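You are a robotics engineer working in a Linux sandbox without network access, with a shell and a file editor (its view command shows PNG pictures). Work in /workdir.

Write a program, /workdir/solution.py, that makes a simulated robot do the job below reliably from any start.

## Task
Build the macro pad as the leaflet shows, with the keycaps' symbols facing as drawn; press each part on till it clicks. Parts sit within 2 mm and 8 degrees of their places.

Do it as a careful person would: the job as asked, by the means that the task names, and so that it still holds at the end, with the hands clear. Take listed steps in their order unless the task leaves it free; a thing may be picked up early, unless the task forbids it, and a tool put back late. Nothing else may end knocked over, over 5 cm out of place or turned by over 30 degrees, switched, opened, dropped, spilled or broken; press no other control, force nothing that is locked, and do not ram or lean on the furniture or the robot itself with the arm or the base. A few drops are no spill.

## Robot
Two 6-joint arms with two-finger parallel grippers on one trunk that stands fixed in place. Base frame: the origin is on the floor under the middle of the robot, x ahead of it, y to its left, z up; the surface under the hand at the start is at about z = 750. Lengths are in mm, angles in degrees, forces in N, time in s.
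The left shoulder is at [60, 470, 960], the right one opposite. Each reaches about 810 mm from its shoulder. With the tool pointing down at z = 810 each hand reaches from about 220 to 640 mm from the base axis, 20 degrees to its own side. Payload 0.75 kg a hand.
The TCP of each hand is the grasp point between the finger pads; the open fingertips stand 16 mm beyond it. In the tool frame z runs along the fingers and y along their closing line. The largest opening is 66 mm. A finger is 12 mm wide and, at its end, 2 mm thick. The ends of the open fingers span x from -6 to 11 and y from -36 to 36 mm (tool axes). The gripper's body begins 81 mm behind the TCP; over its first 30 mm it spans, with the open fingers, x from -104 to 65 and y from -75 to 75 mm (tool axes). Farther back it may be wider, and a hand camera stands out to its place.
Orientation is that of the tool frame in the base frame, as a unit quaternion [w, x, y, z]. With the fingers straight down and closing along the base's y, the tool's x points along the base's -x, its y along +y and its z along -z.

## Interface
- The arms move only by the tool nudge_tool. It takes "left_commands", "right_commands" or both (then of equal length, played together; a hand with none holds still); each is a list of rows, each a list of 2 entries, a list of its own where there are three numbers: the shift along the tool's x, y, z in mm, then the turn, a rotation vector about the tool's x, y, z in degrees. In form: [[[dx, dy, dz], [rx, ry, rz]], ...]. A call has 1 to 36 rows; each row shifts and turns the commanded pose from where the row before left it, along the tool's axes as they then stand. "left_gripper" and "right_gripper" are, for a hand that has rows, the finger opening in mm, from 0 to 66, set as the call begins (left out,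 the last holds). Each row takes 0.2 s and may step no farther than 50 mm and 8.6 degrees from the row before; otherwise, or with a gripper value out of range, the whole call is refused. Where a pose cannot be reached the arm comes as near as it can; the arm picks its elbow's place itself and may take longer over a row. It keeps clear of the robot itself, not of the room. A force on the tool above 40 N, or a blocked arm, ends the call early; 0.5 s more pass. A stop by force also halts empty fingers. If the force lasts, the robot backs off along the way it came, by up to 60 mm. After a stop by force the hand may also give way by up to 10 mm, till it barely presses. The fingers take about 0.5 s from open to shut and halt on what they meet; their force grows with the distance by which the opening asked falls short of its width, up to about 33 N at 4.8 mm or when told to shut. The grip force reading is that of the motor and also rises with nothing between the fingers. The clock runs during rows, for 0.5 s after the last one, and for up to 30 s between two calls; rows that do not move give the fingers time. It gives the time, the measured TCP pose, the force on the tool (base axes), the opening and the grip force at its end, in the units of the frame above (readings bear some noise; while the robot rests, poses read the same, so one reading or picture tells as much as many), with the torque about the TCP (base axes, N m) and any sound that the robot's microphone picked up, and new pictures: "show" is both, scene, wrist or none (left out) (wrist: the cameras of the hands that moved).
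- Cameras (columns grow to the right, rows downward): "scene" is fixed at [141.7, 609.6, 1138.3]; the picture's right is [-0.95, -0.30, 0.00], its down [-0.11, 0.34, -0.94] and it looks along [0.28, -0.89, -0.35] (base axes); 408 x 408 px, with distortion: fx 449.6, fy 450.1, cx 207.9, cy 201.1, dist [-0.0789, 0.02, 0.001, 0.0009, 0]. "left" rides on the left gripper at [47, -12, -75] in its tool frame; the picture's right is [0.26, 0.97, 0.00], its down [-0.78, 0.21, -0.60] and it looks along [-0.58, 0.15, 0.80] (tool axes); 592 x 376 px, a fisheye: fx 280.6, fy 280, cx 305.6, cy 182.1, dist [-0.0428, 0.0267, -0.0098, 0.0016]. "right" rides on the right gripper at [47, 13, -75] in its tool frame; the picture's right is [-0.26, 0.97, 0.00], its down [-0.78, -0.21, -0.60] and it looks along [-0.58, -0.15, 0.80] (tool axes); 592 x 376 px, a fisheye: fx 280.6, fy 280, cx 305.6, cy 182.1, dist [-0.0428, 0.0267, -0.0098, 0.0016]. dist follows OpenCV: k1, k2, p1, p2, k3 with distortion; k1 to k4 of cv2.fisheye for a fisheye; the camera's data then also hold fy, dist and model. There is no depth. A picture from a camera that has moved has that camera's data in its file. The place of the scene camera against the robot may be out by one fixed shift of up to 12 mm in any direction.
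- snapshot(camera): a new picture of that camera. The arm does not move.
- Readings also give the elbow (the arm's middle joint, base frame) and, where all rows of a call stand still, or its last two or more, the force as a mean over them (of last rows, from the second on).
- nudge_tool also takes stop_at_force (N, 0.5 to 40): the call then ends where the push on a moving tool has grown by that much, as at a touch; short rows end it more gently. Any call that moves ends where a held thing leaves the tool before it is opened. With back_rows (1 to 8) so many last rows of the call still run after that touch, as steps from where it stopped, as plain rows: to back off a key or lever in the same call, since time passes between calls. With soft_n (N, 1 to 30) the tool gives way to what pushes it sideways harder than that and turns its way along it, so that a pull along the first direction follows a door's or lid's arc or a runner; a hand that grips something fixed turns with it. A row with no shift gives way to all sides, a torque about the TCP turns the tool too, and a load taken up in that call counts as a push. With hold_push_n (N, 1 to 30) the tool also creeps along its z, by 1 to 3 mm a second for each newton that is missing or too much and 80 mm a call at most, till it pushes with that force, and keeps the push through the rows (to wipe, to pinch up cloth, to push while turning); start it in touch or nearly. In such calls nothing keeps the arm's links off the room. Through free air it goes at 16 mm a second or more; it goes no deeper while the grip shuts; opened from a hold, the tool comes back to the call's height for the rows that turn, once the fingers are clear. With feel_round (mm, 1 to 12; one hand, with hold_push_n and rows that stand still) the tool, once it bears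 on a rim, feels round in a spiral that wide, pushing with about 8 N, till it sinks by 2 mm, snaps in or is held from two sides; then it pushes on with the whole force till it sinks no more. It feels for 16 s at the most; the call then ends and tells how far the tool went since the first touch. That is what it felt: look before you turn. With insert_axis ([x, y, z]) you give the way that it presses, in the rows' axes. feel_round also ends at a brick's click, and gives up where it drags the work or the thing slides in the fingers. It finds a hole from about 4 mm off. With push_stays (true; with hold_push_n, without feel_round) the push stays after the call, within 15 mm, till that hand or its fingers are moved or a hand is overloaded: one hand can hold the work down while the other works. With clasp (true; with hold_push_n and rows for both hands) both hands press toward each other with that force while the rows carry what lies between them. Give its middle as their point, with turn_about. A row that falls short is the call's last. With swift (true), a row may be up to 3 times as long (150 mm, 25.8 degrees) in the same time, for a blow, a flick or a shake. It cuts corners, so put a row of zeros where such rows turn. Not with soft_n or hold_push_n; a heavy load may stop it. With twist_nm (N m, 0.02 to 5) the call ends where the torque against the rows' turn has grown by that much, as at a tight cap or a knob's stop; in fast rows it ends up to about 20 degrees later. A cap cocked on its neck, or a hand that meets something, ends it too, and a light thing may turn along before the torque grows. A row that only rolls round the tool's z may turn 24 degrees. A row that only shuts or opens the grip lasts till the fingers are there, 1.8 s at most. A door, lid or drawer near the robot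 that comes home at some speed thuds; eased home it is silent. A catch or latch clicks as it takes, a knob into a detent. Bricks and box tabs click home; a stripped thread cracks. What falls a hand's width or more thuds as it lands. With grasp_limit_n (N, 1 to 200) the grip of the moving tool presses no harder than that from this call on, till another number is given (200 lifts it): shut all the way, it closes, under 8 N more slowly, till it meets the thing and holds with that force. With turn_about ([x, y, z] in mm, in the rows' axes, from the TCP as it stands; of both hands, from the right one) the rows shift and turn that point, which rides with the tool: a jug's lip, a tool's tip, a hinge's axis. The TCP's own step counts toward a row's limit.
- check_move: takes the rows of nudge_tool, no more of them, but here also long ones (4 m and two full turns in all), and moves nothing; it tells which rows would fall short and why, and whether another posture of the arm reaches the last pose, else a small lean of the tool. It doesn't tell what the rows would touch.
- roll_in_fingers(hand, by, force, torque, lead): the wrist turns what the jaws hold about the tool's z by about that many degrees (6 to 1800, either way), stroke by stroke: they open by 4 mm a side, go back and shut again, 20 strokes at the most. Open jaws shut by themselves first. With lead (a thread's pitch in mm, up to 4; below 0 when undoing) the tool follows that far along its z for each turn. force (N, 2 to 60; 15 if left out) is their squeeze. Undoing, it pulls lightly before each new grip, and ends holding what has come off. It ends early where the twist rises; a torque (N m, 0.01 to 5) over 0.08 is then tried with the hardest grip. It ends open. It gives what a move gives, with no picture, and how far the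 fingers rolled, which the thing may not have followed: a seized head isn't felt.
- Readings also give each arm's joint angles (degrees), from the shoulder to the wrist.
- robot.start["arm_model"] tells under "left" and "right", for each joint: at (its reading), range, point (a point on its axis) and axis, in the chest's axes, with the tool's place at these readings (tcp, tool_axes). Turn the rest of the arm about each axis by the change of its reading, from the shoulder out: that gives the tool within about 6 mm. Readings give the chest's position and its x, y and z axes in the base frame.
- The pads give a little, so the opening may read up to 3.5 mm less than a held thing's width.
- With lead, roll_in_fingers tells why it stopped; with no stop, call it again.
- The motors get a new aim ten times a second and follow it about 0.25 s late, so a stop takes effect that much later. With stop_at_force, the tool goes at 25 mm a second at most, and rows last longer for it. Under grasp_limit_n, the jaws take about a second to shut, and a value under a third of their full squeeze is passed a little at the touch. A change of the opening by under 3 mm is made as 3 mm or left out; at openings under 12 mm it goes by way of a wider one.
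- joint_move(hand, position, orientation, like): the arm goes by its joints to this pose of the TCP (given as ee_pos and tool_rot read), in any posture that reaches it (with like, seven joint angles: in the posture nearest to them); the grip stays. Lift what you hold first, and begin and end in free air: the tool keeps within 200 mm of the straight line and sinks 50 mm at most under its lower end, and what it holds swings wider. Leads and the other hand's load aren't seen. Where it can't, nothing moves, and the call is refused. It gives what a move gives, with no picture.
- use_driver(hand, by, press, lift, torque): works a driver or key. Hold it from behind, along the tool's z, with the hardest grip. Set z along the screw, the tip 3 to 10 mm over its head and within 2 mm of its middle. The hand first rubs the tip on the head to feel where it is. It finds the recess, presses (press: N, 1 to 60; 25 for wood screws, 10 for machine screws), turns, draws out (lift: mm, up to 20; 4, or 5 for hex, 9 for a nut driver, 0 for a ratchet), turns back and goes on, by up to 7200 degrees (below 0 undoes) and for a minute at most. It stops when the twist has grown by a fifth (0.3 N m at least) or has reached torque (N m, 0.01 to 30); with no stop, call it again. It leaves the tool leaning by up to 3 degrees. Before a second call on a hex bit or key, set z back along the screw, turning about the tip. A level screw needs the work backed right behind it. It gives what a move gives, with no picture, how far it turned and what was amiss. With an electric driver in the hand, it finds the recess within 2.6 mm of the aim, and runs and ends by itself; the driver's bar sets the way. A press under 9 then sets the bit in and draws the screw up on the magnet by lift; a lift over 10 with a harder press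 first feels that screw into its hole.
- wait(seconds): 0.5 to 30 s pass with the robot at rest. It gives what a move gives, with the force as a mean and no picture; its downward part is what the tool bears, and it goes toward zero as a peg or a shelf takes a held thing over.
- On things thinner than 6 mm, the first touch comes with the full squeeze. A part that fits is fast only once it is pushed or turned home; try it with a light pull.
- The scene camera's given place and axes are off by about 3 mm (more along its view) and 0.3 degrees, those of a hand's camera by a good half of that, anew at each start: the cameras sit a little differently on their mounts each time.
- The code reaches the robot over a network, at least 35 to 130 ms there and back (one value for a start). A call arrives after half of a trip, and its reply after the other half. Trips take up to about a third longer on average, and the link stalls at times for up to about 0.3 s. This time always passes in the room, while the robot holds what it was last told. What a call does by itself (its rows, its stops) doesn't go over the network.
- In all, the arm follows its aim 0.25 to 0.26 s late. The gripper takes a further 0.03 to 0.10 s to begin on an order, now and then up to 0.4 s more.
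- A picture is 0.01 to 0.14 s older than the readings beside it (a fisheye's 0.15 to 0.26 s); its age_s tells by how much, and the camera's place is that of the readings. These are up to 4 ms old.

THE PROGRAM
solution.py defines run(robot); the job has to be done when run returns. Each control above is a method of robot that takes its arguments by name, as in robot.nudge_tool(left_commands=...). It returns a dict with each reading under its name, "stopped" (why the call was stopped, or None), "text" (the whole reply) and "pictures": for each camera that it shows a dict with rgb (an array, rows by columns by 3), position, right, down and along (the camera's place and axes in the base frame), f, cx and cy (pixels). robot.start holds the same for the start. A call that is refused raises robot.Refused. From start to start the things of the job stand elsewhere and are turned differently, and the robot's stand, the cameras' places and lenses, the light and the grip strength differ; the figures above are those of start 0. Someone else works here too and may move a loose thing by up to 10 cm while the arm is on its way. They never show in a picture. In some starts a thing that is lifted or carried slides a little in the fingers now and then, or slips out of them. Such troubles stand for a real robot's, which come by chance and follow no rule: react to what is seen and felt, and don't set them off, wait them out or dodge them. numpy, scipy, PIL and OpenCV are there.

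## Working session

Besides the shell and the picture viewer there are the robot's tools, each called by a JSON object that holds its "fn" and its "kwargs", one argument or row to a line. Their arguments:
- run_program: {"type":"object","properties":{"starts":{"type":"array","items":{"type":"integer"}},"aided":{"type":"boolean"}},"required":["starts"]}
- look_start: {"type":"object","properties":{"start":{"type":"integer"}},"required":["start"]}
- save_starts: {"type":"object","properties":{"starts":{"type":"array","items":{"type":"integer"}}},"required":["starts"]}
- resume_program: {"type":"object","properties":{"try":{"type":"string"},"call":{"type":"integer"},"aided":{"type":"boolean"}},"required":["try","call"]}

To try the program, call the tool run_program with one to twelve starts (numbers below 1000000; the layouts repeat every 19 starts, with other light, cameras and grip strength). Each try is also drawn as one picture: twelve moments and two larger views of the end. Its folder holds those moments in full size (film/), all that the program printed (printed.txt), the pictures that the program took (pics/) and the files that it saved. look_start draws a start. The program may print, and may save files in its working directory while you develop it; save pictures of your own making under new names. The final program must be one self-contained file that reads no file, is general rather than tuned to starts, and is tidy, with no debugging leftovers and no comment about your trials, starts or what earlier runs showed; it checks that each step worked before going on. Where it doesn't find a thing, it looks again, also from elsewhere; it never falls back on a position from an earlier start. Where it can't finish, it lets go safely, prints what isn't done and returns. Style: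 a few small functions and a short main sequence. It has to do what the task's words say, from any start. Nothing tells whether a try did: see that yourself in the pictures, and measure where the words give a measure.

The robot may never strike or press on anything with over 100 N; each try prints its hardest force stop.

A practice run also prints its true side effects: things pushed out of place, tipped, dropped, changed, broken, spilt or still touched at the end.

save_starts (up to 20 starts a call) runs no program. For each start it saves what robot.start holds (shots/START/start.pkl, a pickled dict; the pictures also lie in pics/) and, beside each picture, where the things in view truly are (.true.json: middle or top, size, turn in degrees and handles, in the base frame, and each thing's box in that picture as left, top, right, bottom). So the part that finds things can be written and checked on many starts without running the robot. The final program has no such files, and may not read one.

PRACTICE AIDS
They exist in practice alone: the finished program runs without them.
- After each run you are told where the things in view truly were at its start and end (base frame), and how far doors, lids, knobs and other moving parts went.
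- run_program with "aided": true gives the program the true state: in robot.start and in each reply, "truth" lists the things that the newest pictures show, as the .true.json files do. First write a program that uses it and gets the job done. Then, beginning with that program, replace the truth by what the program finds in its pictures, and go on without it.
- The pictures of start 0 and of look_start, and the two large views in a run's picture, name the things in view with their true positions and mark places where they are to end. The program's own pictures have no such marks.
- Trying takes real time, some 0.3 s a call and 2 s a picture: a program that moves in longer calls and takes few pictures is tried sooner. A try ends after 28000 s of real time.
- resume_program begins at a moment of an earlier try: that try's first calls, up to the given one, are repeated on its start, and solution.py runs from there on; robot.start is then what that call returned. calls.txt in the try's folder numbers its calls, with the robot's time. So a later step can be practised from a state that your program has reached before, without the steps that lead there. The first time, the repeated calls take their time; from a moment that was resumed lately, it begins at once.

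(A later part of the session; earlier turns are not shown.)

```bash
cd /workdir && ls -la && cat lib.py && cat vis.py && cat edge.py
```

```text
total 108
drwxr-xr-x  8 agent agent 4096 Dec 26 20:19 .
drwxr-xr-x 22 root  root  4096 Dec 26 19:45 ..
-rw-r--r--  1 agent agent 1658 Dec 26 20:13 P1.pkl
-rw-r--r--  1 agent agent 1118 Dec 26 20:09 W0.pkl
-rw-r--r--  1 agent agent 4282 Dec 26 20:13 W1.pkl
drwxr-xr-x  2 agent agent 4096 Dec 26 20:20 __pycache__
-rw-r--r--  1 agent agent  526 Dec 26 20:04 an1.py
-rw-r--r--  1 agent agent  658 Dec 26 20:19 an2.py
-rw-r--r--  1 agent agent 2711 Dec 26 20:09 ba0.py
-rw-r--r--  1 agent agent 6711 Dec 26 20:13 ba1.py
-rw-r--r--  1 agent agent  513 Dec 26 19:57 crop.py
-rw-r--r--  1 agent agent 3497 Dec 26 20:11 edge.py
-rw-r--r--  1 agent agent  838 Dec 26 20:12 g1.py
-rw-r--r--  1 agent agent 1553 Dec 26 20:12 g2.py
-rw-r--r--  1 agent agent 2943 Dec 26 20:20 lib.py
-rw-r--r--  1 agent agent  648 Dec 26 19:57 mont.py
-rw-r--r--  1 agent agent  688 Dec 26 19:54 montage.py
-rw-r--r--  1 agent agent 1131 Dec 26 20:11 o1.py
drwxr-xr-x  2 agent agent 4096 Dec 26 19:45 pics
drwxr-xr-x  8 agent agent 4096 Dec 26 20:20 runs
drwxr-xr-x 21 agent agent 4096 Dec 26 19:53 shots
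-rw-r--r--  1 agent agent 1175 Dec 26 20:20 solution.py
drwxr-xr-x  3 agent agent 4096 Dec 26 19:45 start0
drwxr-xr-x  2 agent agent 4096 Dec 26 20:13 v
-rw-r--r--  1 agent agent 1243 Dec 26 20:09 vis.py
import numpy as np, pickle, os, sys
from scipy.spatial.transform import Rotation as Rot
np.set_printoptions(suppress=True,precision=2,linewidth=200)
def quat(q): return Rot.from_quat([q[1],q[2],q[3],q[0]]).as_matrix()
def rot(v): return Rot.from_rotvec(np.radians(v)).as_matrix()
def rvec(R): return np.degrees(Rot.from_matrix(R).as_rotvec())
def T(R,p):
    M=np.eye(4);M[:3,:3]=R;M[:3,3]=p;return M
inv=np.linalg.inv
DOWN=np.array([[-1.,0,0],[0,1,0],[0,0,-1]])
J6=[0,1,3,4,5,6]
class Kin:
    def __init__(s,start,h):
        m=start['arm_model'][h]
        s.at=np.array(m['at'])[J6];s.range=np.array(m['range'])[J6]
        s.pt=np.array(m['point'])[J6]+[0,0,960];ax=np.array(m['axis'])[J6];s.ax=ax/np.linalg.norm(ax,axis=1)[:,None]
        s.M=T(Rot.from_matrix(np.array(m['tool_axes']).T).as_matrix(),np.array(m['tcp'])+[0,0,960])
    def fk(s,q,jac=False):
        A=np.eye(4);W=[];P=[]
        for i in range(6):
            W.append(A[:3,:3]@s.ax[i]);P.append(A[:3,:3]@s.pt[i]+A[:3,3])
            R=rot(s.ax[i]*(q[i]-s.at[i]));A=A@T(R,s.pt[i]-R@s.pt[i])
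        A=A@s.M
        if not jac: return A
        W=np.array(W);P=np.array(P)
        return A,np.vstack([np.radians(np.cross(W,A[:3,3]-P)).T,W.T])
    def ik(s,X,q):
        q=np.array(q,float)
        for _ in range(60):
            A,J=s.fk(q,True)
            e=np.r_[X[:3,3]-A[:3,3],rvec(X[:3,:3]@A[:3,:3].T)]
            if np.abs(e).max()<1e-4: return q,True
            d=np.linalg.solve(J.T@J+1e-4*np.eye(6),J.T@e)
            q=q+d*min(1,15/np.abs(d).max())
            q[2]=max(q[2],2)
        return q,False
LOG=[]
class Arm:
    def __init__(s,robot,h,start0=None):
        s.r=robot;s.h=h;s.last=robot.start
        s.k=Kin(start0 or robot.start,h)
        s.C=s.pose()
    def pose(s): return T(quat(s.last[s.h+'_tool_rot']),s.last[s.h+'_ee_pos'])
    def q(s): return np.array(s.last[s.h+'_joint angles'])[J6]
    def path(s,Xs,show='none',grip=None,tag='',**k):
        rows=[];C=s.C
        for X in Xs:
            D=inv(C)@X;rows.append([[float(a) for a in D[:3,3]],[float(a) for a in rvec(D[:3,:3])]]);C=X
        a={s.h+'_commands':rows}
        if grip is not None:a[s.h+'_gripper']=grip
        s.last=s.r.nudge_tool(show=show,**a,**k)
        s.C=C
        LOG.append(dict(h=s.h,C=C,rep=s.last,tag=tag,n=len(rows)))
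        if s.last['stopped']:
            print('STOPPED',s.last['stopped']);s.C=s.pose()
        return s.last
    def go(s,X,step=30,still=2,**k):
        rv=rvec(s.C[:3,:3].T@X[:3,:3]);d=X[:3,3]-s.C[:3,3]
        n=int(max(1,np.ceil(np.linalg.norm(d)/step),np.ceil(np.linalg.norm(rv)/7)))
        Xs=[T(s.C[:3,:3]@rot(rv*i/n),s.C[:3,3]+d*i/n) for i in range(1,n+1)]+[X]*still
        while len(Xs)>36:
            s.path(Xs[:30]);Xs=Xs[30:]
        return s.path(Xs,**k)
def save(name='log.pkl'): pickle.dump(LOG,open(name,'wb'))
def side(h,tilt):
    sg=1 if h=='right' else -1
    return rot([sg*tilt,0,0])@rot([0,0,-90*sg])@DOWN
from lib import *
import cv2, json, glob
def proj(c,P):
    P=np.asarray(P,float);r=np.hypot(P[...,0],P[...,1])+1e-9;t=np.arctan2(r,P[...,2]);k=c['dist'];t2=t*t
    d=t*(1+t2*(k[0]+t2*(k[1]+t2*(k[2]+t2*k[3]))))/r
    return np.stack([c['f']*d*P[...,0]+c['cx'],c['fy']*d*P[...,1]+c['cy']],-1)
def ray(c,uv):
    uv=np.asarray(uv,float);x=(uv[...,0]-c['cx'])/c['f'];y=(uv[...,1]-c['cy'])/c['fy'];d=np.hypot(x,y)+1e-9;t=d.copy();k=c['dist']
    for _ in range(8):
        t2=t*t;t=d/(1+t2*(k[0]+t2*(k[1]+t2*(k[2]+t2*k[3]))))
    return np.stack([np.sin(t)*x/d,np.sin(t)*y/d,np.cos(t)],-1)
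def campose(c): return T(Rot.from_matrix(np.array([c['right'],c['down'],c['along']]).T).as_matrix(),c['position'])
def ap(M,P): return np.asarray(P,float)@M[:3,:3].T+M[:3,3]
def loadpic(f):
    c=json.load(open(f[:-4]+'.json'));c['rgb']=cv2.imread(f)[:,:,::-1].copy();c['name']=f;return c
def flip(uv): return np.array([591,375])-np.asarray(uv,float)
def ex(v): return T(rot(v[3:]),v[:3])
def ortho(c,W,z,x0,x1,y0,y1,s):
    xs=np.arange(x1,x0,-1/s);ys=np.arange(y1,y0,-1/s)
    X,Y=np.meshgrid(xs,ys,indexing='ij');P=np.stack([X,Y,X*0+z],-1)
    uv=proj(c,ap(inv(W),P)).astype(np.float32)
    return cv2.remap(c['rgb'],uv[...,0],uv[...,1],cv2.INTER_CUBIC)
from vis import *
from scipy.spatial import ConvexHull
def ring(a,b,z,r=0.,at=(0,0),n=4):
    """Rounded rectangle, counter-clockwise."""
    out=[]
    for k,(sx,sy) in enumerate([(1,1),(-1,1),(-1,-1),(1,-1)]):
        for t in (np.radians(90*k+np.linspace(0,90,n)) if r else [0]):
            out.append([at[0]+sx*(a/2-r)+r*np.cos(t),at[1]+sy*(b/2-r)+r*np.sin(t),z])
    return np.array(out)
def circle(d,z,at=(0,0),n=24):
    t=np.arange(n)*2*np.pi/n
    return np.c_[at[0]+d/2*np.cos(t),at[1]+d/2*np.sin(t),t*0+z]
def poly(pts,z): return np.c_[np.array(pts,float),np.full(len(pts),z)]
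class Shape:
    def __init__(s,solid,marks=(),outline=True):
        s.solid=np.vstack(solid);s.marks=list(marks);s.outline=outline
        s.V=np.vstack([s.solid]+s.marks);k=len(s.solid);E=[]
        for m in s.marks:
            E+=[(k+i,k+(i+1)%len(m)) for i in range(len(m))];k+=len(m)
        s.E=np.array(E,int).reshape(-1,2);s._pl=None
    @property
    def planes(s):
        if s._pl is None: s._pl=np.unique(ConvexHull(s.solid).equations.round(4),axis=0)
        return s._pl
def samples(c,sh,M,gap=2.5):
    """(i,j,t) along the visible edges of shape sh at pose M in the camera."""
    V=ap(M,sh.V);E=sh.E
    if sh.outline:
        S=V[:len(sh.solid)];w=S.mean(0);w/=np.linalg.norm(w);a=np.cross(w,[1,0,0.1]);a/=np.linalg.norm(a);b=np.cross(w,a)
        h=cv2.convexHull((np.c_[S@a,S@b]/(S@w)[:,None]*1000).astype(np.float32),returnPoints=False).ravel()
        E=np.vstack([E,np.c_[h,np.roll(h,-1)]])
    uv=proj(c,V);L=np.linalg.norm(uv[E[:,0]]-uv[E[:,1]],axis=1)
    n=np.maximum(np.floor(L/gap),L>1.2).astype(int)
    k=np.repeat(np.arange(len(E)),n);t=(np.arange(n.sum())-np.repeat(np.cumsum(n)-n,n)+.5)/n[k]
    return E[k,0],E[k,1],t
def hidden(P,sh,M,margin):
    """Whether the camera's rays to P (camera frame) pass through the shape at M."""
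    Mi=inv(M);o=Mi[:3,3];d=ap(Mi,P)-o;pl=sh.planes
    a=pl[:,:3]@o+pl[:,3]-margin;b=d@pl[:,:3].T
    t=-a/np.where(np.abs(b)<1e-9,1e-9,b)
    return np.maximum(np.where(b<0,t,-np.inf).max(1),0)<np.minimum(np.where(b>=0,t,np.inf).min(1),1)
def prep(c):
    if 'img' not in c:
        im=np.sqrt(c['rgb'].astype(np.float32)+4)*16
        y=im.mean(2,keepdims=True)
        c['img']=cv2.GaussianBlur(y+2.0*(im-y),(0,0),.7)
    return c['img']
def find_edges(c,uv,tan,reach):
    img=prep(c);nor=np.c_[-tan[:,1],tan[:,0]]
    s=np.arange(-reach-1.5,reach+1.6,.5)
    prof=0
    for o in (-1,0,1):
        g=(uv[:,None]+o*tan[:,None]+s[None,:,None]*nor[:,None]).astype(np.float32)
        prof=prof+cv2.remap(img,g[...,0],g[...,1],cv2.INTER_LINEAR)/3
    g=np.linalg.norm(prof[:,2:]-prof[:,:-2],axis=2);s=s[1:-1]
    m=g[:,1:-1];peak=(m>=g[:,:-2])&(m>g[:,2:])
    sc=np.where(peak,np.minimum(m,25)**.7*np.exp(-.5*(s[1:-1]/(.6*reach))**2),0)
    k=sc.argmax(1);i=np.arange(len(k));a,b,d=g[i,k],g[i,k+1],g[i,k+2]
    off=s[k+1]+.25*(a-d)/np.minimum(a-2*b+d,-1e-6)
    return uv+np.clip(off,-reach-1,reach+1)[:,None]*nor,nor,np.where(sc[i,k]>0,b,0)
def inview(c,uv):
    return (uv[:,0]>4)&(uv[:,0]<587)&(uv[:,1]>4)&(uv[:,1]<371)&(np.hypot(uv[:,0]-c['cx'],uv[:,1]-c['cy'])<270)
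def draw(c,uvs,sc=2,cols=None):
    im=cv2.resize(c['rgb'][:,:,::-1],None,fx=sc,fy=sc,interpolation=cv2.INTER_CUBIC)
    for k,uv in enumerate(uvs):
        col=(cols or [(0,255,0),(0,0,255),(255,0,255),(0,255,255)])[k%4]
        for u in uv: cv2.circle(im,tuple(np.round(((u+.5)*sc-.5)*16).astype(int).tolist()),10,col,-1,cv2.LINE_AA,4)
    return im[::-1,::-1].copy()
```

```bash
cd /workdir && cat ba1.py && cat solution.py && cat mont.py crop.py && ls runs/* | head -60
```

```text
from edge import *
from scipy.optimize import least_squares
import sys
def mount(h):
    s=1 if h=='right' else -1
    R=np.array([[-.257*s,.966,0],[-.777,-.206*s,-.596],[-.576,-.153*s,.803]]).T
    return T(Rot.from_matrix(R).as_matrix(),[47,12.5*s,-75.3])
FING=np.array([[-1.5,0,16],[8,0,16],[-1.5,2,16],[8,2,16],[-26,6,-57],[-26,30,-57],[19,4,-38],[29,5,-50],[32,20,-54],[30,38,-52],[0,36,-40],[30,5,-80],[30,40,-80],[-26,40,-80],[-26,6,-80]])
FS=[Shape([FING*[1,s,1]]) for s in (1,-1)]
P0=dict(pl=114,pw=150,pr=5,hb=6.3,hf=-37,hy=23.3,hs=14.6,sx=42.3,sy=23.4,sa=4,sb=13.5,px=395,py=-89.5,pz=777,
  shx1=23,shx2=-30,shy=-48,shd=6,shh=16,
  cb=18,ct=14.5,ch=11.3,cr=1.5,cv=1.0,cy=0,sq=6,ci=6.8,ml=7.5,mw=2.1,pll=7.2,plw=1.7,
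  t1=2.2,t2=-4,t3=3.2,ff1=4,ff2=-4.4,ff3=3,pa1=2.7,pa2=.8,pa3=3.1,
  wf=15.6,wz=767.5,wm=15,wmz=771,wt=12.5,wtz=773.5,wr=7,wr2=7,
  gx=309,gy=60,gd=19,gh=18,vx=310,vy=115,vd=30,vh=18,dx=295.4,dy=-70.7,dz=776,da=16,db=45,dh=9,dsa=11,dsb=40)
try: P0.update(pickle.load(open('P1.pkl','rb')))
except Exception: pass
CAPS=dict(orange=[447,-203],white=[387,-203],blue=[327,-203],teal=[447,-252],purple=[387,-252],yellow=[327,-252],red=[387,-301],green=[447,-301])
def world(p):
    class o: pass
    o.__dict__; g=type('g',(),p)
    out={}
    at=lambda *a:T(np.eye(3),a)
    holes=[ring(g.hs,g.hs,0,at=(x,g.hy+19.05*(k-1.5))) for x in (g.hb,g.hf) for k in range(4)]
    out['pad']=(Shape([ring(g.pl,g.pw,-1.5,g.pr),ring(g.pl,g.pw,-15,g.pr)],[ring(g.pl,g.pw,0,g.pr),ring(g.sa,g.sb,0,at=(g.sx,g.sy))]+holes,False),at(g.px,g.py,g.pz))
    for i,x in enumerate((g.shx1,g.shx2)):
        out[f'shaft{i}']=(Shape([circle(g.shd,2),circle(g.shd,g.shh-1),circle(g.shd-2,g.shh)]),at(g.px+x,g.py+g.shy,g.pz))
    h=g.ch;a,b=g.pll/2,g.plw/2;m=(g.ff1+g.ff2)/2
    ff=[(g.ff3,g.ff1),(-g.ff3,g.ff1),(0,m)],[(g.ff3,m),(-g.ff3,m),(0,g.ff2)]
    sym=dict(orange=[ring(g.sq,g.sq,h)],red=[circle(g.ci,h,n=16)],purple=[ring(g.mw,g.ml,h)],
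      white=[poly([(a,b),(b,b),(b,a),(-b,a),(-b,b),(-a,b),(-a,-b),(-b,-b),(-b,-a),(b,-a),(b,-b),(a,-b)],h)],
      green=[poly([(g.t3,g.t1),(-g.t3,g.t1),(0,g.t2)],h)],blue=[poly(f,h) for f in ff],teal=[poly(f,h)*[1,-1,1] for f in ff],
      yellow=[ring(2*g.pa3,g.pa1-g.pa2,h,at=(0,s*(g.pa1+g.pa2)/2)) for s in (1,-1)])
    for k,v in CAPS.items():
        out[k]=(Shape([ring(g.cb,g.cb,0,g.cr),ring(g.cb,g.cb,g.cv,g.cr),ring(g.ct,g.ct,h,g.cr)],sym[k]),at(v[0],v[1]+g.cy,758))
    sw=Shape([ring(g.wf,g.wf,g.wz-758),ring(g.wf,g.wf,g.wz-759),ring(g.wm,g.wm,g.wmz-758),ring(g.wt,g.wt,g.wtz-758)],[ring(g.wr,g.wr2,g.wtz-758)])
    for i in range(8): out[f'sw{i}']=(sw,at(435-60*(i//4),125.5-35*(i%4),758))
    out['gold']=(Shape([circle(g.gd,0),circle(g.gd,g.gh-.7),circle(g.gd-1.4,g.gh)]),at(g.gx,g.gy,758))
    out['silver']=(Shape([circle(g.vd,0),circle(g.vd,g.vh-.7),circle(g.vd-1.4,g.vh)]),at(g.vx,g.vy,758))
    out['disp']=(Shape([ring(g.da,g.db,0),ring(g.da,g.db,-g.dh)],[ring(g.dsa,g.dsb,0)]),at(g.dx,g.dy,g.dz))
    return out
def measure(c,W,wd,reach):
    Wi=inv(W);Ms={k:Wi@X for k,(sh,X) in wd.items()};out=[]
    Mi=inv(mount(c['h']))
    occ=[(None,FS[i],Mi@T(np.eye(3),[0,s*c['open']/2,0]),2.0) for i,s in enumerate((1,-1))]+[(k,wd[k][0],Ms[k],.7) for k in wd]
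    for k,(sh,X) in wd.items():
        M=Ms[k]
        if np.linalg.norm(M[:3,3])>260 or M[2,3]<20: continue
        i,j,t=samples(c,sh,M)
        V=ap(M,sh.V);P=V[i]+(V[j]-V[i])*t[:,None];uv=proj(c,P);ok=inview(c,uv)
        if not ok.any(): continue
        for k2,s2,M2,mg in occ:
            if k2!=k and not(k2=='pad' and k[:2]=='sh'): ok[ok]=~hidden(P[ok],s2,M2,mg)
        if k[:2]=='sh': ok&=(sh.V[i,2]+(sh.V[j,2]-sh.V[i,2])*t>4)
        if ok.sum()<5: continue
        i,j,t,P,uv=i[ok],j[ok],t[ok],P[ok],uv[ok]
        tan=proj(c,P+(V[j]-V[i])*.01)-uv;tan/=np.linalg.norm(tan,axis=1)[:,None]
        q,n,s=find_edges(c,uv,tan,reach);ok=s>3
        out.append((k,i[ok],j[ok],t[ok],q[ok],n[ok],np.minimum(s[ok]/12,1)))
    return out
def resid(c,W,wd,ms,pts=False):
    Wi=inv(W);r=[];U=[]
    for k,i,j,t,q,n,w in ms:
        sh,X=wd[k];V=ap(Wi@X,sh.V);uv=proj(c,V[i]+(V[j]-V[i])*t[:,None]);r.append(((uv-q)*n).sum(1)*w);U.append(uv)
    return np.vstack(U) if pts else np.concatenate(r)
def track(c,W,wd,reaches=(14,10,7,5,3,2)):
    for reach in reaches:
        ms=measure(c,W,wd,reach)
        r=least_squares(lambda x:resid(c,W@ex(x),wd,ms),np.zeros(6),loss='cauchy',f_scale=reach/5,max_nfev=15);W=W@ex(r.x)
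    return W,np.mean(np.abs(r.fun)<.6),ms
if __name__=='__main__':
    L=pickle.load(open('runs/005_start0/log.pkl','rb'));cs=[]
    for e in L:
        r=e['rep'];h=e['h']
        if h in r['pictures']:
            c=r['pictures'][h];c['h']=h;c['open']=r[h+'_opening'];c['X']=T(quat(r[h+'_tool_rot']),r[h+'_ee_pos']);cs.append(c)
    wd=world(P0);rng=np.random.default_rng(0)
    try: Ws=pickle.load(open('W1.pkl','rb'))
    except Exception:
        Ws=[]
        for n,c in enumerate(cs):
            best=None
            for tr in range(12):
                d=np.r_[0,0,4,2,1,-.5] if c['h']=='right' else np.zeros(6)
                if tr: d=d+rng.normal(0,1,6)*[3,3,3,2,2,1]
                X=c['X'].copy();X[:3,:3]=rot(d[3:])@X[:3,:3];X[:3,3]+=d[:3]
                W,q,ms=track(c,X@mount(c['h']),wd)
                if best is None or q>best[1]: best=(W,q)
                if q>.6: break
            Ws.append(best[0]);print(n,best[1],tr)
        pickle.dump(Ws,open('W1.pkl','wb'))
    names=list(P0)
    for it in range(int(sys.argv[1])):
        wd=world(P0);MS=[]
        for n,c in enumerate(cs):
            Ws[n],q,ms=track(c,Ws[n],wd,(3,2));MS.append(ms)
        x0=np.array([P0[k] for k in names],float);H=np.eye(len(names))*2.;b=np.zeros(len(names))
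        wds=[world({**P0,k:P0[k]+.01}) for k in names];tot=[]
        for n,c in enumerate(cs):
            r=resid(c,Ws[n],wd,MS[n]);w=1/(1+(r/.5)**2);tot.append(np.mean(np.abs(r)<.6))
            if tot[-1]<.5: continue
            A=np.array([(resid(c,Ws[n],w2,MS[n])-r)/.01 for w2 in wds]).T
            B=np.array([(resid(c,Ws[n]@ex(v*.01),wd,MS[n])-r)/.01 for v in np.eye(6)]).T
            A=A-B@np.linalg.solve(B.T@(B*w[:,None]),B.T@(A*w[:,None]))
            H+=A.T@(A*w[:,None]);b+=A.T@(r*w)
        x=x0-1.5*np.linalg.solve(H,b);P0=dict(zip(names,x));print(np.round(tot,2))
    print({k:round(float(v),2) for k,v in P0.items()})
    pickle.dump(P0,open('P1.pkl','wb'));pickle.dump(Ws,open('W1.pkl','wb'))
    wd=world(P0)
    for n,c in enumerate(cs):
        Ws[n],q,ms=track(c,Ws[n],wd,(2,));X=Ws[n]@inv(mount(c['h']))
        print(n,c['h'],round(q,2),c['X'][:3,3],X[:3,3]-c['X'][:3,3],rvec(X[:3,:3]@c['X'][:3,:3].T))
        cv2.imwrite(f'v/ba{n}.png',draw(c,[resid(c,Ws[n],wd,ms,True)],3))
import sys,os
sys.path.insert(0,'/workdir')
from lib import *
def run(robot):
    r=Arm(robot,'right');l=Arm(robot,'left')
    l.go(T(DOWN,[300,250,970]))
    S=side('right',30)
    r.go(T(S,[400,-80,880]),grip=0)
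    r.go(T(S,[400,-80,840]))
    def rep(t):
        q=r.k.ik(r.pose(),r.q())[0]
        print(t,r.k.ik(r.C,r.q())[0]-r.q(),r.pose()[:3,3]-r.C[:3,3],r.last.get('right_mean force',r.last['right_contact_force']),r.last['right_wrist_torque'],r.last['clock'])
    def sh(d): X=r.C.copy();X[:3,3]+=d;return X
    for d in [.01]*5+[.1]*6+[.3]*6+[1]*8:
        r.path([sh([0,0,-d])]);rep(f'one {d}')
    for d in [.25]*6:
        r.path([sh([0,0,-d*i]) for i in range(1,5)]);rep(f'four {d}')
    for d in [.3]*10:
        r.path([sh([d,0,0])]);rep(f'x {d}')
    for d in [.3]*10:
        r.path([sh([0,d,0])]);rep(f'y {d}')
    r.go(T(S,[400,-100,850]),grip=66,show='wrist')
    r.go(T(S,[325,-150,820]),grip=0)
    r.go(T(S,[325,-150,778]));rep('beside')
    for x in (333,337,341,345,350,355):
        r.go(T(S,[x,-150,778]),step=3,still=3);rep(x)
    r.go(T(S,[325,-150,778]));r.go(T(S,[325,-150,830]))
    r.go(T(S,[400,-100,850]),grip=66,show='wrist')
    save()
import cv2, numpy as np, sys
# usage: mont.py out ncols scale files...
out=sys.argv[1];n=int(sys.argv[2]);sc=float(sys.argv[3]);ims=[]
for f in sys.argv[4:]:
    im=cv2.imread(f)
    if 'left' in f or 'right' in f: im=im[::-1,::-1].copy()
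    im=cv2.resize(im,None,fx=sc,fy=sc,interpolation=cv2.INTER_CUBIC)
    cv2.putText(im,f.split('/')[-1][:-4],(5,18),0,.6,(0,255,0),1)
    ims.append(im)
H=max(i.shape[0] for i in ims);W=max(i.shape[1] for i in ims)
ims=[cv2.copyMakeBorder(i,0,H-i.shape[0],0,W-i.shape[1],0) for i in ims]
while len(ims)%n: ims.append(ims[0]*0)
cv2.imwrite(out,np.vstack([np.hstack(ims[i:i+n]) for i in range(0,len(ims),n)]))
import cv2, numpy as np, sys
# crop.py out scale file x0 y0 x1 y1 (coords in flipped picture) ...
out=sys.argv[1];sc=float(sys.argv[2]);a=sys.argv[3:];ims=[]
for i in range(0,len(a),5):
    im=cv2.imread(a[i])
    if 'left' in a[i] or 'right' in a[i]: im=im[::-1,::-1]
    x0,y0,x1,y1=map(int,a[i+1:i+5])
    ims.append(cv2.resize(im[y0:y1,x0:x1],None,fx=sc,fy=sc,interpolation=cv2.INTER_CUBIC))
H=max(i.shape[0] for i in ims)
cv2.imwrite(out,np.hstack([cv2.copyMakeBorder(i,0,H-i.shape[0],0,4,0) for i in ims]))
runs/002_start1:
pics

runs/003_start0:
calls.txt
film
film.png
pics
printed.txt
solution.py

runs/004_start0:
calls.txt
film
film.png
log.pkl
pics
printed.txt
solution.py

runs/005_start0:
calls.txt
film
film.png
log.pkl
pics
printed.txt
solution.py

runs/006_start0:
calls.txt
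film
film.png
log.pkl
pics
printed.txt
solution.py

runs/007_start0:
calls.txt
film
film.png
log.pkl
pics
printed.txt
solution.py
```

View /workdir/start0/pics/000_scene.png

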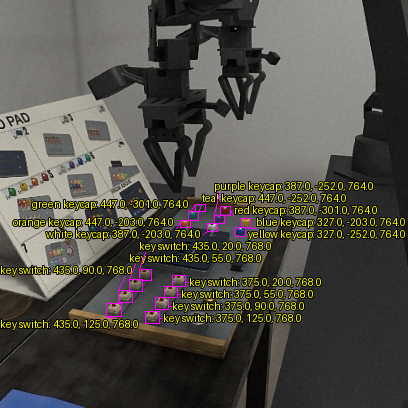

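```bash
cd /workdir && cat runs/007_start0/printed.txt | cut -c1-200 && ls runs/007_start0/pics runs/005_start0/pics && python3 mont.py v/m.png 2 1.5 runs/007_start0/pics/*right.png
```

```text
one 0.01 [-0.03  0.69 -0.02 -0.08 -0.02 -0.03] [0.5  1.2  5.81] [1.6, 0.9, 3.42] [-0.11, 0.16, 0.14] 8.3
one 0.01 [-0.03  0.69 -0.02 -0.08 -0.02 -0.03] [0.4  1.1  5.62] [1.07, 0.86, 3.46] [-0.12, 0.14, 0.16] 9.2
one 0.01 [-0.03  0.59 -0.02 -0.08 -0.02 -0.03] [0.2  1.1  5.33] [0.97, 0.59, 3.14] [-0.12, 0.14, 0.17] 10.0
one 0.01 [-0.03  0.59 -0.12 -0.08 -0.02 -0.04] [0.1  1.   5.14] [1.13, 0.6, 3.15] [-0.09, 0.13, 0.13] 10.8
one 0.01 [-0.03  0.59 -0.12 -0.08 -0.03 -0.04] [0.1  0.9  4.95] [0.7, 0.04, 3.08] [-0.09, 0.13, 0.15] 11.7
one 0.1 [-0.03  0.6  -0.12 -0.07 -0.04 -0.05] [0.2  0.8  4.95] [0.8, 0.4, 3.0] [-0.11, 0.11, 0.16] 12.5
one 0.1 [-0.03  0.61 -0.12 -0.06 -0.05 -0.06] [0.1  0.8  4.85] [1.3, 0.0, 2.2] [-0.12, 0.13, 0.11] 13.4
one 0.1 [-0.03  0.62 -0.11 -0.05  0.04 -0.08] [0.   0.8  4.85] [-3.2, -2.2, 2.2] [0.0, -0.01, 0.0] 14.2
one 0.1 [-0.03  0.64 -0.11 -0.04  0.03 -0.09] [0.   0.7  4.85] [-2.4, -1.9, 2.2] [0.01, -0.02, 0.0] 15.1
one 0.1 [-0.03  0.55 -0.11 -0.03  0.02 -0.1 ] [-0.2   0.7   4.35] [-2.9, -3.0, 1.9] [-0.02, 0.02, 0.05] 15.9
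one 0.1 [-0.03  0.56 -0.1  -0.02  0.01 -0.12] [-0.2   0.7   4.45] [-3.3, -3.3, 2.9] [-0.06, 0.04, 0.0] 16.7
one 0.3 [-0.03  0.59 -0.09  0.01 -0.03 -0.16] [-0.3   0.7   4.45] [-3.1, -2.7, 2.3] [-0.05, 0.1, 0.1] 17.6
one 0.3 [-0.03  0.62 -0.08  0.05 -0.06  0.  ] [-0.3   0.7   4.65] [-1.5, -0.3, 3.9] [-0.08, 0.01, 0.11] 18.4
one 0.3 [-0.03  0.36 -0.07 -0.02 -0.1   0.06] [-0.7   0.4   2.75] [-4.3, -3.4, 2.1] [-0.09, 0.11, 0.13] 19.3
one 0.3 [-0.03  0.39 -0.06  0.01 -0.13  0.02] [-0.6   0.5   2.95] [-1.5, -2.3, 3.2] [-0.11, 0.15, 0.2] 20.1
one 0.3 [-0.03  0.32 -0.05 -0.06 -0.07 -0.02] [-0.4   0.7   2.75] [-2.0, -3.0, 2.5] [-0.18, 0.2, 0.15] 20.9
one 0.3 [-0.03  0.36 -0.05 -0.03 -0.1  -0.06] [-0.4   0.7   2.95] [-2.9, -3.0, 2.5] [-0.1, 0.11, 0.08] 21.8
one 1 [-0.03  0.37 -0.01  0.07 -0.21 -0.1 ] [-0.2   0.6   3.15] [-2.1, -2.9, 2.0] [-0.12, 0.18, 0.2] 22.6
one 1 [-0.03  0.38  0.02  0.08 -0.23 -0.13] [-0.2   0.6   3.55] [-2.9, -3.1, 2.7] [-0.13, 0.18, 0.16] 23.5
one 1 [-0.03  0.39  0.05 -0.02 -0.04 -0.07] [0.5  1.4  4.05] [-0.5, 0.2, 2.6] [-0.13, 0.16, 0.19] 24.3
one 1 [-0.03  0.5   0.08 -0.01 -0.05 -0.2 ] [0.6  1.5  4.85] [0.3, -0.1, 3.3] [-0.14, 0.22, 0.15] 25.2
one 1 [-0.03  0.52  0.11 -0.   -0.07 -0.14] [0.6  1.4  4.75] [0.1, 0.6, 2.8] [-0.13, 0.16, 0.16] 26.0
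one 1 [-0.03  0.43  0.13  0.    0.02 -0.08] [0.8  1.3  4.55] [0.6, 0.5, 4.4] [-0.1, 0.16, 0.2] 26.8
one 1 [-0.03  0.54  0.06  0.01 -0.09 -0.01] [0.7  1.4  5.35] [0.2, 0.3, 2.9] [-0.16, 0.17, 0.15] 27.7
one 1 [-0.03  0.46  0.09 -0.08 -0.1   0.05] [0.6  1.7  4.85] [0.7, 0.4, 3.2] [-0.11, 0.19, 0.2] 28.5
four 0.25 [-0.03  0.57  0.11  0.03 -0.11 -0.09] [0.4  1.5  5.45] [0.3, -0.1, 4.9] [-0.09, 0.14, 0.21] 30.0
four 0.25 [-0.03  0.49  0.04 -0.06 -0.02  0.07] [0.5  1.3  4.75] [1.3, 0.2, 2.8] [-0.12, 0.13, 0.17] 31.4
four 0.25 [-0.03  0.3   0.07  0.05 -0.13 -0.07] [0.1  1.   3.55] [-1.3, -2.1, 2.6] [-0.12, 0.21, 0.15] 32.9
four 0.25 [-0.03  0.32  0.09  0.06 -0.24 -0.21] [0.2  0.7  3.35] [-3.5, -2.9, 3.2] [-0.07, 0.12, 0.14] 34.3
four 0.25 [-0.03  0.33  0.11  0.07 -0.25 -0.05] [0.2  0.9  3.85] [-3.4, -3.3, 3.2] [-0.05, 0.2, 0.2] 35.7
four 0.25 [-0.03  0.35  0.14  0.08 -0.16 -0.19] [0.3  1.5  3.95] [-0.8, -1.6, 2.9] [-0.13, 0.19, 0.21] 37.2
x 0.3 [-0.05  0.38  0.07  0.06 -0.13 -0.18] [0.   1.5  3.85] [-0.5, -0.3, 3.0] [-0.12, 0.15, 0.15] 38.0
x 0.3 [-0.08  0.41  0.01  0.04 -0.09 -0.18] [-0.3   1.5   3.65] [-0.4, -2.0, 3.0] [-0.12, 0.11, 0.14] 38.9
x 0.3 [-0.1   0.45 -0.05  0.02 -0.06 -0.17] [-0.6   1.5   3.65] [-4.3, -3.4, 1.8] [0.01, 0.03, -0.02] 39.7
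x 0.3 [-0.13  0.48 -0.12 -0.   -0.02 -0.17] [-0.8   1.6   3.55] [-3.5, -2.7, 0.4] [0.02, 0.0, 0.01] 40.5
x 0.3 [-0.15  0.52 -0.08 -0.02  0.02 -0.16] [-1.1   1.6   3.55] [-3.5, -3.6, 2.5] [0.05, 0.01, 0.02] 41.4
x 0.3 [-0.18  0.45 -0.15 -0.04  0.05 -0.16] [-1.4   1.6   3.45] [-3.0, -4.0, 2.9] [0.01, 0.02, 0.0] 42.2
x 0.3 [-0.2   0.38 -0.21 -0.06  0.09 -0.15] [-1.5   1.5   2.85] [-6.3, -5.1, 2.2] [0.05, -0.11, -0.09] 43.1
x 0.3 [-0.23  0.42 -0.28 -0.08  0.12 -0.15] [-1.7   1.4   2.55] [-5.4, -4.4, 1.4] [0.01, -0.08, -0.03] 43.9
x 0.3 [-0.25  0.45 -0.34 -0.1   0.16 -0.14] [-1.9   1.5   2.55] [-5.2, -3.3, 2.4] [0.02, -0.09, -0.04] 44.7
x 0.3 [-0.28  0.49 -0.41 -0.12  0.2  -0.13] [-2.2   1.5   2.55] [-4.9, -3.4, 2.5] [0.01, -0.05, -0.04] 45.6
y 0.3 [-0.25  0.52 -0.36 -0.14  0.2  -0.08] [-2.1   1.3   2.55] [-5.0, -3.6, 1.7] [0.04, -0.03, -0.04] 46.4
y 0.3 [-0.22  0.54 -0.42 -0.17  0.21 -0.02] [-2.    1.    2.55] [-5.2, -2.9, 2.2] [0.02, -0.03, -0.03] 47.3
y 0.3 [-0.19  0.47 -0.47 -0.2   0.21  0.03] [-1.9   0.7   2.55] [-5.9, -5.7, 0.7] [0.11, -0.09, -0.14] 48.1
y 0.3 [-0.16  0.4  -0.32 -0.22  0.22  0.09] [-1.2   1.    2.15] [-7.8, -5.6, 1.5] [0.1, -0.15, -0.21] 49.0
y 0.3 [-0.13  0.43 -0.28 -0.25  0.23  0.14] [-1.1   0.8   2.15] [-6.5, -5.6, 2.2] [0.11, -0.14, -0.17] 49.8
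y 0.3 [-0.1   0.36 -0.33 -0.17  0.13  0.2 ] [-1.    0.5   1.95] [-6.8, -5.4, 1.8] [0.07, -0.16, -0.06] 50.6
y 0.3 [-0.07  0.29 -0.29 -0.2   0.14  0.15] [-1.    0.2   1.35] [-6.3, -5.2, 1.9] [0.13, -0.07, -0.11] 51.5
y 0.3 [-0.04  0.32 -0.34 -0.22  0.15  0.11] [-0.7   0.1   1.55] [-7.8, -6.0, 1.2] [0.1, -0.17, -0.15] 52.3
y 0.3 [-0.02  0.35 -0.3  -0.25  0.15  0.16] [-0.6  -0.1   1.65] [-7.5, -6.2, 1.8] [0.11, -0.18, -0.17] 53.2
y 0.3 [ 0.01  0.38 -0.36 -0.27  0.16  0.22] [-0.5  -0.3   1.65] [-6.3, -4.4, 2.4] [0.07, -0.16, -0.14] 54.0
beside [ 0.11  0.53  0.5   0.36 -0.48 -0.37] [3.  2.6 5.6] [1.61, 0.56, 3.03] [0.03, 0.2, 0.21] 58.8
333 [-0.33  0.5  -0.33  0.09 -0.12 -0.2 ] [-2.7  0.9  2.4] [-7.35, -5.61, 4.3] [-0.05, -0.19, -0.25] 60.6
337 [-0.54  0.64 -0.66  0.29 -0.44 -0.68] [-6.5  1.   2.3] [-12.91, -10.91, 10.22] [-0.06, -0.26, -0.31] 62.2
341 [-0.74  0.78 -0.89  0.6  -0.86 -0.97] [-10.3   1.1   2.3] [-15.92, -12.39, 11.35] [-0.08, -0.18, -0.28] 63.9
345 [-1.03  1.03 -1.23  0.63 -1.07 -0.97] [-14.    1.3   2.4] [-19.36, -15.92, 14.69] [-0.15, -0.2, -0.33] 65.5
350 [-1.21  0.87 -0.87  0.39 -0.78 -0.86] [-12.7   3.5   2.8] [-14.9, -9.94, 9.95] [-0.09, -0.2, -0.25] 67.2
355 [-1.48  1.02 -1.31  0.38 -1.18 -0.96] [-17.3   3.6   2.7] [-19.97, -14.35, 15.04] [-0.14, -0.17, -0.32] 68.8
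runs/005_start0/pics:
000_left.json
000_left.png
000_right.json
000_right.png
000_scene.json
000_scene.png
004_right.json
004_right.png
005_right.json
005_right.png
006_right.json
006_right.png
007_right.json
007_right.png
009_right.json
009_right.png
010_right.json
010_right.png
011_right.json
011_right.png
012_right.json
012_right.png
014_right.json
014_right.png
015_right.json
015_right.png
016_right.json
016_right.png
018_right.json
018_right.png
019_right.json
019_right.png
020_right.json
020_right.png
022_right.json
022_right.png
023_right.json
023_right.png
024_right.json
024_right.png
026_right.json
026_right.png
030_left.json
030_left.png
031_left.json
031_left.png
032_left.json
032_left.png
033_left.json
033_left.png
035_left.json
035_left.png
036_left.json
036_left.png
042_left.json
042_left.png
042_scene.json
042_scene.png
044_left.json
044_left.png
044_scene.json
044_scene.png

runs/007_start0/pics:
000_left.json
000_left.png
000_right.json
000_right.png
000_scene.json
000_scene.png
065_right.json
065_right.png
079_right.json
079_right.png
```

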